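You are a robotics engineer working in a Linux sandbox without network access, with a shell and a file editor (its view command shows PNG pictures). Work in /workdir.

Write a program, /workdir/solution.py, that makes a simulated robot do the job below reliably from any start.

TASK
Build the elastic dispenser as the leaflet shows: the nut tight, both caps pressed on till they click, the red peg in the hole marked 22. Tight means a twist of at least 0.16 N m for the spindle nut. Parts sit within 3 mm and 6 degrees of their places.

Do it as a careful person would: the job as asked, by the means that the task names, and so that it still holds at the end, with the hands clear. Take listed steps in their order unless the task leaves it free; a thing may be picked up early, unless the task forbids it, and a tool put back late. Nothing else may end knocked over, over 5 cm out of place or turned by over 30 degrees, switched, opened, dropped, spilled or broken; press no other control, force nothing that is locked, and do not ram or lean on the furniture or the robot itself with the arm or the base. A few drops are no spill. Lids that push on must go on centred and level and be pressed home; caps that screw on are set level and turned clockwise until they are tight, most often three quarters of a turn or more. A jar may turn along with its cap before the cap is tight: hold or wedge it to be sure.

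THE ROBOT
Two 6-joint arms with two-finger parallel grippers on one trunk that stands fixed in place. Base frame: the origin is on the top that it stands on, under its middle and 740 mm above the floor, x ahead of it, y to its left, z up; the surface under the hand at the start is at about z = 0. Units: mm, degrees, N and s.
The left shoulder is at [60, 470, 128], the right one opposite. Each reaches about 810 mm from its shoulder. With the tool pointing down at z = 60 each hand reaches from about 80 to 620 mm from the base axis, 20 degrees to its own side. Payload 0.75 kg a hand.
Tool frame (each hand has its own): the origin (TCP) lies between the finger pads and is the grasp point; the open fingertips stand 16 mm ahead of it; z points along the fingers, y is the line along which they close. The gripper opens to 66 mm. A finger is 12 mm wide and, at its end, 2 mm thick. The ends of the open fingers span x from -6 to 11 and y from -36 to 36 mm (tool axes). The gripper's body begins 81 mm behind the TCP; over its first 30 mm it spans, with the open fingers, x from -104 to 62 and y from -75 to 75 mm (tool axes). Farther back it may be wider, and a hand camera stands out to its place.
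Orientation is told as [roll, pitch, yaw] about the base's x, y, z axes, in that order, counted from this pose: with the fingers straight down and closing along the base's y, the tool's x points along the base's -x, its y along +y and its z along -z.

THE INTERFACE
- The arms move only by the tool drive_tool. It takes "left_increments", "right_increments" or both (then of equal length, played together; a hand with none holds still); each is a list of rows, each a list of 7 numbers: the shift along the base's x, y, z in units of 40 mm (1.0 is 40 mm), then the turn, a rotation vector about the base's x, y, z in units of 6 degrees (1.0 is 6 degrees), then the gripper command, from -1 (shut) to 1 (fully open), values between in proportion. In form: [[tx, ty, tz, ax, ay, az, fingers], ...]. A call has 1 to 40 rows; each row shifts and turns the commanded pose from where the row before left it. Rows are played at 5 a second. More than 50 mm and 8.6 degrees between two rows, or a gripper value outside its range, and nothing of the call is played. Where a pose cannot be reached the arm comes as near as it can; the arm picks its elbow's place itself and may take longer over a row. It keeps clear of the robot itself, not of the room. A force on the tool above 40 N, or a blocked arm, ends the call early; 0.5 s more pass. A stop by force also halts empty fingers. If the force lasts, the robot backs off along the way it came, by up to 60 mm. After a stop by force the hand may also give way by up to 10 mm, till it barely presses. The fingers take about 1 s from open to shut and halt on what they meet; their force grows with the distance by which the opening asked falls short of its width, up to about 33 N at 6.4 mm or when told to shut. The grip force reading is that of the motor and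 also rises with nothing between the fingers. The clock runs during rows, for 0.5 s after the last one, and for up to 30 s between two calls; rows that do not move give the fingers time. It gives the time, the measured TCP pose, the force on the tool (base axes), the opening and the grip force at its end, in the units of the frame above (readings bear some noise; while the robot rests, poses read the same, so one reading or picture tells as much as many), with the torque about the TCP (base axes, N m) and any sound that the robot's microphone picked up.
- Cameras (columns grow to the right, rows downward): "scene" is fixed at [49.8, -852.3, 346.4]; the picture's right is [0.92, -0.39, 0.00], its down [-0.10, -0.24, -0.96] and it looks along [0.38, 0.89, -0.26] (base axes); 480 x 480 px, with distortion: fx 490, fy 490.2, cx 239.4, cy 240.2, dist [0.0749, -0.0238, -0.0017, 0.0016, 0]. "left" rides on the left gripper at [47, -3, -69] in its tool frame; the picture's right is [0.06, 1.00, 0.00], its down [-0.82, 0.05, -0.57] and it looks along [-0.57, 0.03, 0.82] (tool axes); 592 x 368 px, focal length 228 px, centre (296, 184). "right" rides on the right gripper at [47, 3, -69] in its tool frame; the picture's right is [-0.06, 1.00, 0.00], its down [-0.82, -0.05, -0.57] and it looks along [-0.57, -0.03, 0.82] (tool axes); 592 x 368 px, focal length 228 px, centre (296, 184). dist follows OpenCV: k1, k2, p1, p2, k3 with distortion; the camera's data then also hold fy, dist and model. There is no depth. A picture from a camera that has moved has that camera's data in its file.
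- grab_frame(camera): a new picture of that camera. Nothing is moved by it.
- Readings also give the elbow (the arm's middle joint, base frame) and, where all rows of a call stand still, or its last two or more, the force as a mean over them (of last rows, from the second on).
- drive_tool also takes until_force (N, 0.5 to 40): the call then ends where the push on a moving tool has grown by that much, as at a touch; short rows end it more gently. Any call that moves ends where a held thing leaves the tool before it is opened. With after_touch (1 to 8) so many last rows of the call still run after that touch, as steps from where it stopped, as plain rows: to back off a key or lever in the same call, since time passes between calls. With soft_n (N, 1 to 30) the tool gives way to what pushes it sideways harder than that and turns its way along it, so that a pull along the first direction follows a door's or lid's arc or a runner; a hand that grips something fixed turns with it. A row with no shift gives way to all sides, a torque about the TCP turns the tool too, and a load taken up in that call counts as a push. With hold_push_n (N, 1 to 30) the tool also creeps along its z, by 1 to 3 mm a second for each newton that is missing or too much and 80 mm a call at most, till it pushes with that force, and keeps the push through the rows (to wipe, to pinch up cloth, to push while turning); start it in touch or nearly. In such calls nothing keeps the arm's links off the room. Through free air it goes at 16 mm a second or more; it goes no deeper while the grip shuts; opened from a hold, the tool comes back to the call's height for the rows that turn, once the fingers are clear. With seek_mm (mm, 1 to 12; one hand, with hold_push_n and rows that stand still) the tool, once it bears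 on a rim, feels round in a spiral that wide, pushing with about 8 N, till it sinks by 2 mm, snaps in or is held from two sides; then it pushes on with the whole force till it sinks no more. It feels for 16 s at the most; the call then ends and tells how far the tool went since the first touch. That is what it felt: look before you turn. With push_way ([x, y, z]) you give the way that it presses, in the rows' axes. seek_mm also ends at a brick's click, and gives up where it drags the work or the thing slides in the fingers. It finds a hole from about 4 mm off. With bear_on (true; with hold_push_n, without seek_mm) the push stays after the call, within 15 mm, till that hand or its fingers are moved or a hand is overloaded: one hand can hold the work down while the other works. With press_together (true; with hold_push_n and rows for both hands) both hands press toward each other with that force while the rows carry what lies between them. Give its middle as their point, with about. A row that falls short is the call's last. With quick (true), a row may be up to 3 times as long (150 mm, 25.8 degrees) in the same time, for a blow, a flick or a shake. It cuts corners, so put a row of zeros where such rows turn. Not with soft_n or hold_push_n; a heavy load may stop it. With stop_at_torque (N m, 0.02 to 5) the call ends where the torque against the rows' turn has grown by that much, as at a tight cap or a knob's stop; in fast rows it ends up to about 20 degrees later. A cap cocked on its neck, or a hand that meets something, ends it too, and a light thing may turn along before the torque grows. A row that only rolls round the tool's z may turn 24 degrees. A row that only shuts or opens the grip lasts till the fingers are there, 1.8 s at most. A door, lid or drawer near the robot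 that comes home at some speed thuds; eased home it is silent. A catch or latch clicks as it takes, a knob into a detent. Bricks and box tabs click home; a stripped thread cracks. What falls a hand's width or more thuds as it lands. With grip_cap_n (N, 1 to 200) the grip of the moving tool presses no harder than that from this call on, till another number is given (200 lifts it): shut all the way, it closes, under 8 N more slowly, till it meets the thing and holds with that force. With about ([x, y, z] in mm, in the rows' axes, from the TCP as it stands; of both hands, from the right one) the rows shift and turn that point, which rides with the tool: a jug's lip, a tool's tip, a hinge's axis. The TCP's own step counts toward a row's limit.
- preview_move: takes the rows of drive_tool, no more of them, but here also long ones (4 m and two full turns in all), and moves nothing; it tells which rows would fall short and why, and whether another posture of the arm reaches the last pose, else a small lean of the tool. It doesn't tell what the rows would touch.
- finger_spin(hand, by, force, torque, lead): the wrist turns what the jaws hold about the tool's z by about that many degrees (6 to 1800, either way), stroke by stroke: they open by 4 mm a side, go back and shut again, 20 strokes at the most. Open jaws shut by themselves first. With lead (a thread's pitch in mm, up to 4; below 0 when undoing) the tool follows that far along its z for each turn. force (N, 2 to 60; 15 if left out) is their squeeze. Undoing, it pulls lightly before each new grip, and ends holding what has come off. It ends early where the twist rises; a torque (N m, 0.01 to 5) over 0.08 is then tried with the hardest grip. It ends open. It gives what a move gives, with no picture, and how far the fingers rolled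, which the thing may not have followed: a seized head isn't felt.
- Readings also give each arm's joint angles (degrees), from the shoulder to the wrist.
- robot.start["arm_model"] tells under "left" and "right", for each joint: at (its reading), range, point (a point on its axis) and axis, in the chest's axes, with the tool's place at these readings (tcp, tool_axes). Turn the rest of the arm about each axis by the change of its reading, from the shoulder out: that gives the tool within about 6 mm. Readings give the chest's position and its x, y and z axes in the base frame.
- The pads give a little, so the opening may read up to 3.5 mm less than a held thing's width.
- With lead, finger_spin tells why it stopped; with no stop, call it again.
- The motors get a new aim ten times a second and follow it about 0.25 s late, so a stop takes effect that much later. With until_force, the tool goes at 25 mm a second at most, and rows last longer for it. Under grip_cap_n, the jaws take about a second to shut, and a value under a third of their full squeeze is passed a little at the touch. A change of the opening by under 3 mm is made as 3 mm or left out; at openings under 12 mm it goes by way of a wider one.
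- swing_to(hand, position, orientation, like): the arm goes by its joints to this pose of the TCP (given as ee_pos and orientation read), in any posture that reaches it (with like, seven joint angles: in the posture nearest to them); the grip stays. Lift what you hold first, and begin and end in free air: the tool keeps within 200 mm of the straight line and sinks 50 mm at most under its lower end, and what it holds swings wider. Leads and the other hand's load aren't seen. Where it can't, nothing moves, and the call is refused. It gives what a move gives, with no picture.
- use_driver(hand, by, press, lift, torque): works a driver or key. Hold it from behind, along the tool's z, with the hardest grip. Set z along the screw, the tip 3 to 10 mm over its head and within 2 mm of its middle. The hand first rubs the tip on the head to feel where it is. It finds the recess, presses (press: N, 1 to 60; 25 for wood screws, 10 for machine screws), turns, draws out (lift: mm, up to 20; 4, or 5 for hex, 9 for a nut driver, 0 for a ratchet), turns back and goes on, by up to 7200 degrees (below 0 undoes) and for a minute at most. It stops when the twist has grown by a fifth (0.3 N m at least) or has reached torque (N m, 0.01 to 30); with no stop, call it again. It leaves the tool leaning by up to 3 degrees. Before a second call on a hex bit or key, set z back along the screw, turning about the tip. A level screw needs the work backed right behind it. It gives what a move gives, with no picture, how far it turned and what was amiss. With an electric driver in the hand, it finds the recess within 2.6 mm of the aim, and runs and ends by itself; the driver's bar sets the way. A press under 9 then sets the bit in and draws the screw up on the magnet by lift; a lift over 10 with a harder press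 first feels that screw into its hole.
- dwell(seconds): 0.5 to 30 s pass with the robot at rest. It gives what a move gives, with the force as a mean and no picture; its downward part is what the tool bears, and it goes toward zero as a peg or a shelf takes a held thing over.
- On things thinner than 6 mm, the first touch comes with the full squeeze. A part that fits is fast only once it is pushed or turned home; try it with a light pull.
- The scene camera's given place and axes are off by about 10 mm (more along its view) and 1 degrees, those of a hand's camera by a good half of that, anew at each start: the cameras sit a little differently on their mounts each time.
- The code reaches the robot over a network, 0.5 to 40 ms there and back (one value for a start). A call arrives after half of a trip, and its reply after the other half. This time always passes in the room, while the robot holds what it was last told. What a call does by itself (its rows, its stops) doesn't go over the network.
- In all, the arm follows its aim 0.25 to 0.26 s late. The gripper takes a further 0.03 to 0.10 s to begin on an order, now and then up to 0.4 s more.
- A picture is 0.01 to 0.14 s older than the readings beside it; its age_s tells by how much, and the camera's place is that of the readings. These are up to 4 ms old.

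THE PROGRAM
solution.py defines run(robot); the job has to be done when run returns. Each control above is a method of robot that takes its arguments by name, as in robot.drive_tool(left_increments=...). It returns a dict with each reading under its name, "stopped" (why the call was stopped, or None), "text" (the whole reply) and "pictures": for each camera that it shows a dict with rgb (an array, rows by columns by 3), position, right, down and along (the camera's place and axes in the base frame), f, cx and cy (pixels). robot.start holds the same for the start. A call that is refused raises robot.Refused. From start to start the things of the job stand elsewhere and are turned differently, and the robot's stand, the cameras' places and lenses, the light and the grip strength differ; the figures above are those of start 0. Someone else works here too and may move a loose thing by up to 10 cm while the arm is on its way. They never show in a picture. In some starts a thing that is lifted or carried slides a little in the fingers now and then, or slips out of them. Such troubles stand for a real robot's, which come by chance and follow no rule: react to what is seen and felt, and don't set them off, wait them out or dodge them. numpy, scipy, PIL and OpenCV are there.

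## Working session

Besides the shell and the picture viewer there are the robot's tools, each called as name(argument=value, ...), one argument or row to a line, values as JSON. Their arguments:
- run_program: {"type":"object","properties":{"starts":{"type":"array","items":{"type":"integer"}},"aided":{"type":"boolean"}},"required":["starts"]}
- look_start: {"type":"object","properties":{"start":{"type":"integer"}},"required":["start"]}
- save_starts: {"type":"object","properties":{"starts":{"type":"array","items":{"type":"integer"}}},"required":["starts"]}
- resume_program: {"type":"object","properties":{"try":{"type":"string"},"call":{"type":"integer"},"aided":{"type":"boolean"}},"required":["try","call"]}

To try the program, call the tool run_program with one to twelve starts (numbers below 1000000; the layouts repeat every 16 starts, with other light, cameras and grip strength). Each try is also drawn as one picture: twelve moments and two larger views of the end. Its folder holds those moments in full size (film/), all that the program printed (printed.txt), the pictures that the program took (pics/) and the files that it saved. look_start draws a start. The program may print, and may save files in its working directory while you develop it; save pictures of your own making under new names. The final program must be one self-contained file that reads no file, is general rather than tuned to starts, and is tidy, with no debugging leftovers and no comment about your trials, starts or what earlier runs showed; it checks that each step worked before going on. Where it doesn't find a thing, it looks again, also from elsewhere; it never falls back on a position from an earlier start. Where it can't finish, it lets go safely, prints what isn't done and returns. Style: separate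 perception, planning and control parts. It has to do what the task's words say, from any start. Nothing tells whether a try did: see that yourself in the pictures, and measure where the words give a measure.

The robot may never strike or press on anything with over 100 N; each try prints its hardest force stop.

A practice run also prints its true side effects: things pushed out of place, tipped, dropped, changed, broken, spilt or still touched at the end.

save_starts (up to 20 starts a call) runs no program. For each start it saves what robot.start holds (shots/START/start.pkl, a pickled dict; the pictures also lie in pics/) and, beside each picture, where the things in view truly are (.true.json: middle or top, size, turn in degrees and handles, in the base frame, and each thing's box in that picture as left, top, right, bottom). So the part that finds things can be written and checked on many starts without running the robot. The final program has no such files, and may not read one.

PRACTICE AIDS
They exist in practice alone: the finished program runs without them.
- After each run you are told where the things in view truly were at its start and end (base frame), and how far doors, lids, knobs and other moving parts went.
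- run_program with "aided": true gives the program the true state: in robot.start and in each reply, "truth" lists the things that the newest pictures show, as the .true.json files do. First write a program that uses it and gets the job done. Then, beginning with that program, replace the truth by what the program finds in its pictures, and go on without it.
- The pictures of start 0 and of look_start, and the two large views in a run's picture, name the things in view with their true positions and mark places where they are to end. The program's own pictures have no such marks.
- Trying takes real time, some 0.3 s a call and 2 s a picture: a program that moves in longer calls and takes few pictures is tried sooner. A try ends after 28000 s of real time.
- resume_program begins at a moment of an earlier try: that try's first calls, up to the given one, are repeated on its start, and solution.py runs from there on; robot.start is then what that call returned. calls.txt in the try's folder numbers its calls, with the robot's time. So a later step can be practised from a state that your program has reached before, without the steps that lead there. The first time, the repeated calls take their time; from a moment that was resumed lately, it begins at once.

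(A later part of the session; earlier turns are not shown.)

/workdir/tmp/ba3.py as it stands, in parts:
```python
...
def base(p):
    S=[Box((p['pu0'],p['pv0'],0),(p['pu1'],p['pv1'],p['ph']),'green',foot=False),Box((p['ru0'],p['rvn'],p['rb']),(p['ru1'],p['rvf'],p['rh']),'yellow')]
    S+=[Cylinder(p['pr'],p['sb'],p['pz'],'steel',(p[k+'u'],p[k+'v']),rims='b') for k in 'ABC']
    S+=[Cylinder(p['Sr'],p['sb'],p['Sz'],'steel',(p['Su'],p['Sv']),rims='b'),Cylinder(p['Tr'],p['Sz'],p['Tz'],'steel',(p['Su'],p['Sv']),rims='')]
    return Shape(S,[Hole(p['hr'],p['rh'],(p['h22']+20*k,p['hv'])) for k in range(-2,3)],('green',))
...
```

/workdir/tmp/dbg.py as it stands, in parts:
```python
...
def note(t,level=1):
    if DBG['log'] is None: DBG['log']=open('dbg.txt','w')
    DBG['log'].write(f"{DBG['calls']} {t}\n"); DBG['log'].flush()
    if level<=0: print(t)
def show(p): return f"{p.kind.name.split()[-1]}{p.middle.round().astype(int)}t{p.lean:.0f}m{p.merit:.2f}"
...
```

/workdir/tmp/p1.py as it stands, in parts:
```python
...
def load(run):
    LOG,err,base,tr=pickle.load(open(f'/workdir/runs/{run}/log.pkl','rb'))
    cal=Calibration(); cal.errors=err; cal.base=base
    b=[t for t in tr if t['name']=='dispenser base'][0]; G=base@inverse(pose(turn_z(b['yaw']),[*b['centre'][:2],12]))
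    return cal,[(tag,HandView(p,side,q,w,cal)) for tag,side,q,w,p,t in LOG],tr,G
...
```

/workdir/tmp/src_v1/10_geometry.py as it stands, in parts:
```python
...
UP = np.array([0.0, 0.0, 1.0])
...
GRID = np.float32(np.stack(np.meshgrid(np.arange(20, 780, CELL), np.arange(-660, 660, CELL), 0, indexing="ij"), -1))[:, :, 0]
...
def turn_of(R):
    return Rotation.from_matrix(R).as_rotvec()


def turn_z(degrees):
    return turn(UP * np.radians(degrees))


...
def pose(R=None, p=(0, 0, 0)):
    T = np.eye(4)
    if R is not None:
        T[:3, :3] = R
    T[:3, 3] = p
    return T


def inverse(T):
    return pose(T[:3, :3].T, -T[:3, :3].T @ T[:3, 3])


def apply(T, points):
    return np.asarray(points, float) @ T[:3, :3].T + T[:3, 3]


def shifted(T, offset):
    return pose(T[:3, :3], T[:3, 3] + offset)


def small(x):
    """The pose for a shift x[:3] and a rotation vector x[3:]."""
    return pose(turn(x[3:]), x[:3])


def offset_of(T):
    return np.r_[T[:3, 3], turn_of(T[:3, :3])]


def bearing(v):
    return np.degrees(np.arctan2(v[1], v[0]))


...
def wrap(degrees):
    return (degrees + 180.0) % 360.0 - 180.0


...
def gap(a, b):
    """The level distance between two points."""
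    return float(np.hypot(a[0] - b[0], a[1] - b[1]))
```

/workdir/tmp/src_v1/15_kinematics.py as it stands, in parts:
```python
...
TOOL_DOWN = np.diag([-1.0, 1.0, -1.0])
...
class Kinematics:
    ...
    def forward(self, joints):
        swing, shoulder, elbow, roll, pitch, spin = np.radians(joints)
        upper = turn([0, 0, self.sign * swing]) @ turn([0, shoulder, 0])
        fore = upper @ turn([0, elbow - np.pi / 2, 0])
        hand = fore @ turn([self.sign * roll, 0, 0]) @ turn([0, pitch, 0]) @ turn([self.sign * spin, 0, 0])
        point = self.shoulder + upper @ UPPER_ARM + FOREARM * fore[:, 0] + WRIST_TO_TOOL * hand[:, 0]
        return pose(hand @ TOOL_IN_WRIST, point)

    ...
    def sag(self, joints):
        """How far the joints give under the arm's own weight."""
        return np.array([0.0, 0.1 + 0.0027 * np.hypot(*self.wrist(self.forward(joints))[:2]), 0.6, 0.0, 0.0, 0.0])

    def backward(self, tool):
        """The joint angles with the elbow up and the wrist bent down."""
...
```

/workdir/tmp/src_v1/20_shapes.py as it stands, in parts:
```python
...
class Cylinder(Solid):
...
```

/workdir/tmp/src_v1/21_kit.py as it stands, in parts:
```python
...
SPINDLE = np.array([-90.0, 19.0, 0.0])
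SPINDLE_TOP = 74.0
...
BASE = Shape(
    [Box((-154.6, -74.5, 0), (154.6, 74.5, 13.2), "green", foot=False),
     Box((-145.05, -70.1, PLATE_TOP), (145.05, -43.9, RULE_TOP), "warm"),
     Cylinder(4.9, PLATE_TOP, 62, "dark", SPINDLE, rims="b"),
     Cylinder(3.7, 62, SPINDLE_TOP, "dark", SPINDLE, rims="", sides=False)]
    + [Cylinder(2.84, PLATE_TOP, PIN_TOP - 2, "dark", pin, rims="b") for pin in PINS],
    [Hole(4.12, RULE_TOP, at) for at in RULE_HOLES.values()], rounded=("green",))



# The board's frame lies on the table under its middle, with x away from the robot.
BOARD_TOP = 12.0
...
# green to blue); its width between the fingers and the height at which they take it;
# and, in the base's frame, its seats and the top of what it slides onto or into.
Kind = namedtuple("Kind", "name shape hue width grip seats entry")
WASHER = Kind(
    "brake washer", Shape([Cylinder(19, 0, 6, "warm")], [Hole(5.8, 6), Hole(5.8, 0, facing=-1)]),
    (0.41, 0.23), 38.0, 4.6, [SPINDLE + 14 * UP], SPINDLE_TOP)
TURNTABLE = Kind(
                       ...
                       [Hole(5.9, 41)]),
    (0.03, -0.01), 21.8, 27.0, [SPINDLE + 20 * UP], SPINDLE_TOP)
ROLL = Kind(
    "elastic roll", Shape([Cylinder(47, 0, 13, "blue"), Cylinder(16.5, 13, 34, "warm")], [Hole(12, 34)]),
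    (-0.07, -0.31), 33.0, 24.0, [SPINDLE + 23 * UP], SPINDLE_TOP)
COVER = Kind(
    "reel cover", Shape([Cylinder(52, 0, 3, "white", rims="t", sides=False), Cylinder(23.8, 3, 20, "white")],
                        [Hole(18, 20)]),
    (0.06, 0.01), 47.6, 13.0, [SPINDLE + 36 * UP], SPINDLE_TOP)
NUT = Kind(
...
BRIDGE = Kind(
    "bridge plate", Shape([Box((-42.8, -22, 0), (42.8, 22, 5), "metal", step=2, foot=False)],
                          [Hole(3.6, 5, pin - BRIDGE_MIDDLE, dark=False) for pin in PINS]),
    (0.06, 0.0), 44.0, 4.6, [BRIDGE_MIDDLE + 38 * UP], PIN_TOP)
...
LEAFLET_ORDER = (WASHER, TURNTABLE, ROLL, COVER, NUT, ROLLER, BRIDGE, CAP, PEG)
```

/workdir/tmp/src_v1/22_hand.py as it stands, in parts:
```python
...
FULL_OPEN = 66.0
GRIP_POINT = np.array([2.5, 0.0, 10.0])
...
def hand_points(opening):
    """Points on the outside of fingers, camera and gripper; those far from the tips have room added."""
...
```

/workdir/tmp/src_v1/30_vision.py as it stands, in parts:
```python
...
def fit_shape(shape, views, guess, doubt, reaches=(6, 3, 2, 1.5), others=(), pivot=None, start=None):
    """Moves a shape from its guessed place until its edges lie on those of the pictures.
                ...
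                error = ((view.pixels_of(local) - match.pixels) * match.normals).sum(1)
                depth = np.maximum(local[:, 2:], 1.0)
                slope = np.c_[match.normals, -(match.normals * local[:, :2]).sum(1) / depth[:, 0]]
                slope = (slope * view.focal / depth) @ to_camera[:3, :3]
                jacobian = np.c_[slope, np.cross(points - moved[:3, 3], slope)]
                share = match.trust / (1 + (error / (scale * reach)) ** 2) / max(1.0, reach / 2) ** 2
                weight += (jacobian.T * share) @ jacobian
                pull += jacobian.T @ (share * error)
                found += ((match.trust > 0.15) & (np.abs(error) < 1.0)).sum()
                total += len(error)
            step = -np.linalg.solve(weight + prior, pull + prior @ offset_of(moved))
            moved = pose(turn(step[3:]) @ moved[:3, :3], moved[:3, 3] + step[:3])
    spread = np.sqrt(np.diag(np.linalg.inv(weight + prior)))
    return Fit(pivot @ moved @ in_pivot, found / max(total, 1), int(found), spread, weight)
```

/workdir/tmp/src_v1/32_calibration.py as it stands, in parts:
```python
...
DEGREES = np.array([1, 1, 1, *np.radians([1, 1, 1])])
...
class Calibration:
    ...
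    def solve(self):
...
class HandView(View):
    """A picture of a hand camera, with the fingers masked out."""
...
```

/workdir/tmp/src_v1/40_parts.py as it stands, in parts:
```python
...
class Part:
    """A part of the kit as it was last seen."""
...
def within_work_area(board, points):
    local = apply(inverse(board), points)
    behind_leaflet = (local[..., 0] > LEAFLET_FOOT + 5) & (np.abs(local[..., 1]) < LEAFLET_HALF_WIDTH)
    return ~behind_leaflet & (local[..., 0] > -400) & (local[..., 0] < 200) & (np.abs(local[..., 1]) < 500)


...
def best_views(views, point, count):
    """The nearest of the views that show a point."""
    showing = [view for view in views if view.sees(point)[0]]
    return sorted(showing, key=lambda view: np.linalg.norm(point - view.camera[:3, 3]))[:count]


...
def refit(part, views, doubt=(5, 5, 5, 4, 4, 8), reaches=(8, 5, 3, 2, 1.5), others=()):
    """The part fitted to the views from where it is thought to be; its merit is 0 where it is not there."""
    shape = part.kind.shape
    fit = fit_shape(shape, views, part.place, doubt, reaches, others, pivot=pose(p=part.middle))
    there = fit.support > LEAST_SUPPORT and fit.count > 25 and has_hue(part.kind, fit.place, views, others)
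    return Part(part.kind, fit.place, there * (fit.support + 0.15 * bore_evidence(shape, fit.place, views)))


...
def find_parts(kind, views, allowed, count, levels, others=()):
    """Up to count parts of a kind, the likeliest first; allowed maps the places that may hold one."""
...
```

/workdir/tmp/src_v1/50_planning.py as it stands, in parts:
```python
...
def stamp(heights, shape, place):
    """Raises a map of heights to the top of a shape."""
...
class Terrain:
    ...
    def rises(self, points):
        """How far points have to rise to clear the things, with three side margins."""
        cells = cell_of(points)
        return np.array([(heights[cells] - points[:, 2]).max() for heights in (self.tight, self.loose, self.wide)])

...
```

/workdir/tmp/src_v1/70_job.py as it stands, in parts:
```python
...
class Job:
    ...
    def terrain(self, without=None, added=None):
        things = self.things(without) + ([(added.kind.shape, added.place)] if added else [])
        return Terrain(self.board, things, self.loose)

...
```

```bash
cd /workdir && python - <<'E'
import re
def sub(f,a,b,n=1):
    s=open(f).read(); assert s.count(a)>=1,(f,a); open(f,'w').write(s.replace(a,b) if n==0 else s.replace(a,b,n))
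f='src/21_kit.py'
sub(f,'Cylinder(16.5, 13, 34','Cylinder(16.8, 13, 34'); sub(f,'33.0, 24.0, [SPINDLE + 23 * UP], SPINDLE_TOP)','33.6, 24.0, [SPINDLE + 23 * UP], 61.0)')
sub(f,'Cylinder(23.8, 3, 20','Cylinder(23.9, 3, 20'); sub(f,'47.6, 13.0, [SPINDLE + 36 * UP], SPINDLE_TOP)','47.8, 13.0, [SPINDLE + 36 * UP], 57.0)')
sub(f,'[SPINDLE + 14 * UP], SPINDLE_TOP)','[SPINDLE + 14 * UP], 62.0)'); sub(f,'[SPINDLE + 20 * UP], SPINDLE_TOP)','[SPINDLE + 20 * UP], 62.0)')
sub(f,'rounded=("green",))\n\n\n\n#','rounded=("green",))\n\n#') if 'rounded=("green",))\n\n\n\n#' in open(f).read() else None
sub(f,'its seats and the top of what it slides onto or into.','its seats and the height at which its close fit begins.')
f='src/20_shapes.py'
s=open(f).read(); s=re.sub(r'        self.top_area.*\n        self.side_area.*\n','',s); open(f,'w').write(s)
f='src/30_vision.py'
sub(f,'(np.abs(error) < 1.0)).sum()','(np.abs(error) < np.maximum(1.0, 0.5 * view.focal / depth[:, 0]))).sum()')
f='src/15_kinematics.py'
sub(f,'0.6, 0.0, 0.0, 0.0])','0.6, 0.0, -0.3, 0.0])')
E
cat > src/45_scene.py <<'E'
class Scene:
    """What is known of the table: the board, the base, and the parts, loose or fitted."""

    def __init__(self, board, base):
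        self.board, self.base = board, base
        self.loose, self.fitted = [], []

    def seated(self, kind, seat):
        return Part(kind, self.base @ pose(p=seat))

    def parts(self, without=None):
        return [self.seated(*step) for step in self.fitted] + [part for part in self.loose if part is not without]

    def things(self, without=None):
        """All that stands on the board, as (shape, place), the base first."""
        return [(BASE, self.base)] + [(part.kind.shape, part.place) for part in self.parts(without)]

    def follow_base(self, views):
        """Brings the base's place up to date; tells whether it was found."""
        others = self.things()[1:1 + len(self.fitted)]
        fit = fit_shape(BASE, views, self.base, (6, 6, 0.01, 0.01, 0.01, 3), (10, 6, 3, 2, 1.5), others)
        if fit.support < 0.7 or fit.count < 100:
            guesses = [pose(turn_z(bearing(found.place[:3, 0])), [*found.place[:2, 3], BOARD_TOP])
                       for found in map(find_base, best_views(views, self.base[:3, 3], 4)) if found]
            fit = max([fit] + [fit_shape(BASE, views, guess, (8, 8, 0.01, 0.01, 0.01, 3), (10, 6, 3, 2, 1.5))
                               for guess in guesses], key=lambda fit: fit.support)
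        note(f"base s{fit.support:.2f} n{fit.count} moved {(fit.place - self.base)[:3, 3].round(1)} {wrap(bearing(fit.place[:3, 0]) - bearing(self.base[:3, 0])):.1f}", 1)  #D
        if fit.support > 0.55 and fit.count > 100:
            self.base = fit.place
        return self.base is fit.place

    def take_stock(self, views):
        """Finds the loose parts, large ones first."""
        self.loose = []
        for kind in sorted(LEAFLET_ORDER, key=lambda kind: -kind.shape.radius):
            count = len(kind.seats) - sum(fitted is kind for fitted, _ in self.fitted)
            taken = np.zeros(GRID.shape[:2], np.float32)
            for part in self.parts():
                stamp(taken, part.kind.shape, part.place)
            allowed = within_work_area(self.board, GRID) & (taken == 0)
            levels = (BOARD_TOP, BOARD_TOP + 10) if kind in (WASHER, BRIDGE) else (BOARD_TOP, 0.0)
            if count:
                self.loose += find_parts(kind, views, allowed, count, levels, self.things())
        note("stock " + " ".join(f"{show(p)}" for p in self.loose), 1)  #D

    def base_near(self, view, seat, others=()):
        """The base's place as one picture has it, at its truest near a seat, or None."""
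        fit = fit_shape(BASE, [view], self.base, (1.5, 1.5, 1, 0.15, 0.15, 0.5), (8, 5, 3, 2, 1.5),
                        [*others, *self.things()[1:]], pivot=self.base @ pose(p=seat))
        note(f"  base near s{fit.support:.2f} n{fit.count} d{(apply(fit.place, seat) - apply(self.base, seat)).round(1)}", 1)  #D
        return fit.place if fit.support > 0.65 and fit.count > 40 else None

    def on_seat(self, kind, seat, views):
        """The part that is on this seat's pin or in its hole, at any height, or None."""
        others = [(part.kind.shape, part.place) for part in self.parts()
                  if part.kind is not kind or gap(part.middle, apply(self.base, seat)) > 8]
        best = None
        for height in np.arange(0, kind.entry - seat[2] + 6, 6):
            part = refit(self.seated(kind, seat + height * UP), views, (1.2, 1.2, 4, 1.5, 1.5, 1.5), (6, 4, 3, 2, 1.5),
                         [(BASE, self.base)] + others)
            if part.merit > (best.merit if best else 0) and gap(part.place[:3, 3], apply(self.base, seat)) < 3.5:
                best = part
            if best and best.merit > 0.8:
                break
        return best


def in_fingers(kind, view, held):
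    """A held part's pose in the tool's frame, also if it has slid, or None if it is not seen there."""
    pivot, best = view.tool @ pose(p=GRIP_POINT), None
    for ahead, down, tilt in product((0, -6, 6), (0, 7), (0, -14, 14)):
        guess = pivot @ small([ahead, 0, down, 0, np.radians(tilt), 0]) @ pose(p=-GRIP_POINT) @ held
        fit = fit_shape(kind.shape, [view], guess, (3, 0.3, 2.5, 0.8, 5, 1.2), (12, 7, 4, 2.5, 2), pivot=pivot)
        best = fit if best is None or fit.support > best.support + 0.03 else best
        if best.support > 0.75:
            break
    note(f"  in fingers s{best.support:.2f} n{best.count} turn{(offset_of(inverse(view.tool) @ best.place @ inverse(held)) / DEGREES)[3:].round(1)} shift{(inverse(view.tool) @ best.place - held)[:3, 3].round(1)}", 1)  #D
    return inverse(view.tool) @ best.place if best.support > 0.45 else None
E
cat > src/60_arm.py <<'E'
# ----------------------------------------------------------------------------
# Control: one arm
# ----------------------------------------------------------------------------

class Trouble(Exception):
    """A step did not go as it should."""


class Arm:
    """Moves a tool to true poses, closing the loop on the readings.

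    The commanded joints are the wanted ones, less their sag, plus a lead that overcomes their
    friction, plus a bias that takes up whatever else the readings show.
    """

    FRICTION = np.array([0.25, 0.56, 0.5, 0.12, 0.11, 0.28])
    LEAST_MOVE = np.array([0.08, 0.08, 0.08, 0.04, 0.04, 0.08])
    GAIN = 0.8
    ROWS_PER_CALL = 40

    def __init__(self, robot, side, calibration, readings):
        self.robot, self.side, self.calibration, self.readings = robot, side, calibration, readings
        self.chain = calibration.chains[side]
        self.asked, self.clicks = FULL_OPEN, 0
        self.guess_command()
        self.command[:3, :3] = TOOL_DOWN

    def reading(self, name):
        return np.asarray(self.readings[f"{self.side}_{name}"], float)

    @property
    def joints(self):
        R = Rotation.from_euler("xyz", self.reading("orientation"), degrees=True).as_matrix()
        return self.chain.backward(pose(R @ TOOL_DOWN, self.reading("ee_pos")))

    @property
    def tool(self):
        return self.calibration.tool(self.side, self.joints)

    @property
    def opening(self):
        return float(self.reading("width"))

    @property
    def bias(self):
        return self.chain.backward(self.command) - (self.joints + self.lead - self.chain.sag(self.joints))

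    def guess_command(self):
        """Takes the arm as hanging from a command that the robot has set by itself."""
        sag = self.chain.sag(self.joints)
        self.lead = np.clip(sag, -self.FRICTION, self.FRICTION)
        self.command = self.chain.forward(self.joints + self.lead - sag)

    def play(self, commands, **options):
        """Runs through commanded poses, one a row."""
        rows = [[*map(float, np.r_[(b - a)[:3, 3] / 40, np.degrees(turn_of(b[:3, :3] @ a[:3, :3].T)) / 6]),
                 2 * self.asked / FULL_OPEN - 1] for a, b in zip([self.command] + commands, commands)]
        for first in range(0, len(rows), self.ROWS_PER_CALL):
            batch = rows[first:first + self.ROWS_PER_CALL]
            try:
                reply = self.robot.drive_tool(**{f"{self.side}_increments": batch}, **options)
            except self.robot.Refused as refusal:
                raise Trouble(f"a move was refused: {refusal}") from refusal
            self.readings.update(reply)
            self.command = commands[first + len(batch) - 1]
            self.clicks += "click" in reply["text"].lower()
            if reply["stopped"]:
                self.guess_command()
                raise Trouble(f"the {self.side} arm was stopped: {reply['stopped']}")

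    def follow(self, path):
        """Runs through joint readings, one a row."""
        start = before = self.joints
        bias, lead, driven, commands = self.bias, self.lead, np.zeros(6, bool), []
        for joints in path:
            moves = np.abs(joints - before) > self.LEAST_MOVE
            lead, driven = np.where(moves, np.sign(joints - before) * self.FRICTION, lead), driven | moves
            before = np.where(moves, joints, before)
            commands.append(self.chain.forward(joints + lead - self.chain.sag(joints) + bias))
        self.play(commands)
        moved = self.joints - start
        slid = driven & ((np.abs(moved) > 1.5) | (moved * np.sign(lead) > 2 * self.LEAST_MOVE))
        self.lead = np.where(slid, lead, np.clip(path[-1] + lead - self.joints, -self.FRICTION, self.FRICTION))

    def rest(self, bias=None):
        """Takes the lead off the joints, and the strain that has built up since bias was read."""
        joints = self.joints
        command = self.chain.forward(joints - self.chain.sag(joints) + (self.bias if bias is None else bias))
        self.play(self.line(self.command, command, 10.0))
        self.lead = np.clip(joints - self.joints, -self.FRICTION, self.FRICTION)

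    def line(self, start, end, pace):
        """Poses along a straight way, eased in and out, of about pace mm a row at the fastest."""
        first, last = self.chain.backward(start), self.chain.backward(end)
        turned = max(np.degrees(np.linalg.norm(turn_of(end[:3, :3] @ start[:3, :3].T))),
                     np.abs(last - first)[[0, 3, 5]].sum())
        count = int(np.ceil(1.3 * max(np.linalg.norm(end[:3, 3] - start[:3, 3]) / pace, turned / 6.5, 0.1)))
        shares = np.arange(1, count + 1) / count
        shares -= 0.3 * np.sin(2 * np.pi * shares) / (2 * np.pi)
        return [pose(self.chain.forward(first + share * (last - first))[:3, :3],
                     start[:3, 3] + share * (end[:3, 3] - start[:3, 3])) for share in shares]

    def move(self, *stations, pace=38.0):
        path = [self.tool]
        for station in stations:
            path += self.line(path[-1], station, pace)
        self.follow([self.calibration.joints(self.side, tool) for tool in path[1:]])

    def rise(self, height):
        self.move(shifted(self.tool, height * UP), pace=10.0)

    def spin(self, degrees):
        """Turns the last joint alone, clockwise as seen from above."""
        count, joints = int(np.ceil(abs(degrees) / 20)), self.joints
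        self.follow([joints + np.eye(6)[5] * self.chain.sign * degrees * (k + 1) / count for k in range(count)])

    def nudge(self, frame, aim, drop=0.0, gain=GAIN):
        """Lowers the tool by drop while the wrist swings and turns a frame of it over the aim's."""
        def error(joints):
            place = self.calibration.tool(self.side, joints) @ frame
            return np.r_[(aim - place)[:2, 3], turn_of(aim[:3, :3] @ place[:3, :3].T)[2]]

        joints = self.calibration.joints(self.side, shifted(self.tool, -drop * UP)) if drop else self.joints
        levers = np.array([error(joints) - error(joints + np.eye(6)[k]) for k in (3, 4, 5)])
        joints[3:] += np.linalg.solve(levers.T, gain * error(joints))
        self.follow([(self.joints + joints) / 2, joints])

    def travel(self, target, terrain, load=()):
        """Goes up, across and down to a pose, clear of the terrain with the hand and its load."""
        points = np.concatenate([hand_points(max(self.opening, self.asked))[::2], np.reshape(load, (-1, 3))])
        start = self.tool
        low = min(start[2, 3], target[2, 3])
        way = [start] + self.line(start, target, 14.0)
        clear = max(tool[2, 3] + terrain.rises(apply(tool, points))[2] for tool in way) + 16
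        level = max(clear, low)
        stations = [shifted(tool, (level - tool[2, 3]) * UP) for tool in (start, target) if tool[2, 3] < level - 3]
        self.move(*stations, target)

    def lower(self, frame, aim, step=4.0, gain=GAIN):
        """Brings a frame of the tool down on a plumb line to the aim; gives the height that is left.

        Where something stops it, the arm is left bearing on that only lightly.
        """
        stalls, free = 0, self.bias
        for _ in range(60):
            height = (self.tool @ frame - aim)[2, 3]
            if height < 0.8 or stalls == 3:
                break
            drop = min(step, max(height, 2.0))
            self.nudge(frame, aim, drop, gain * (stalls < 2))
            sunk = height - (self.tool @ frame - aim)[2, 3]
            stalls = stalls + 1 if sunk < 0.3 * drop else 0
            free = self.bias if sunk > 0.6 * drop else free
            note(f"  lower {(self.tool @ frame - aim)[:3, 3].round(1)} F{self.reading('contact_force').round()}", 2)  #D
        if stalls:
            self.rest(free)
        return height

    def grip(self, opening):
        """Asks for an opening in mm and waits for the fingers."""
        self.asked = float(np.clip(opening, 0, FULL_OPEN))
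        self.play([self.command] * 3)

    def holds(self, kind):
        return self.asked == 0 and -7 < self.opening - kind.width < 2

    def look(self):
        picture = self.robot.grab_frame(camera=self.side)["pictures"][self.side]
        return HandView(picture, self.side, self.joints, self.opening, self.calibration)
E
```

```text
(no output)
```

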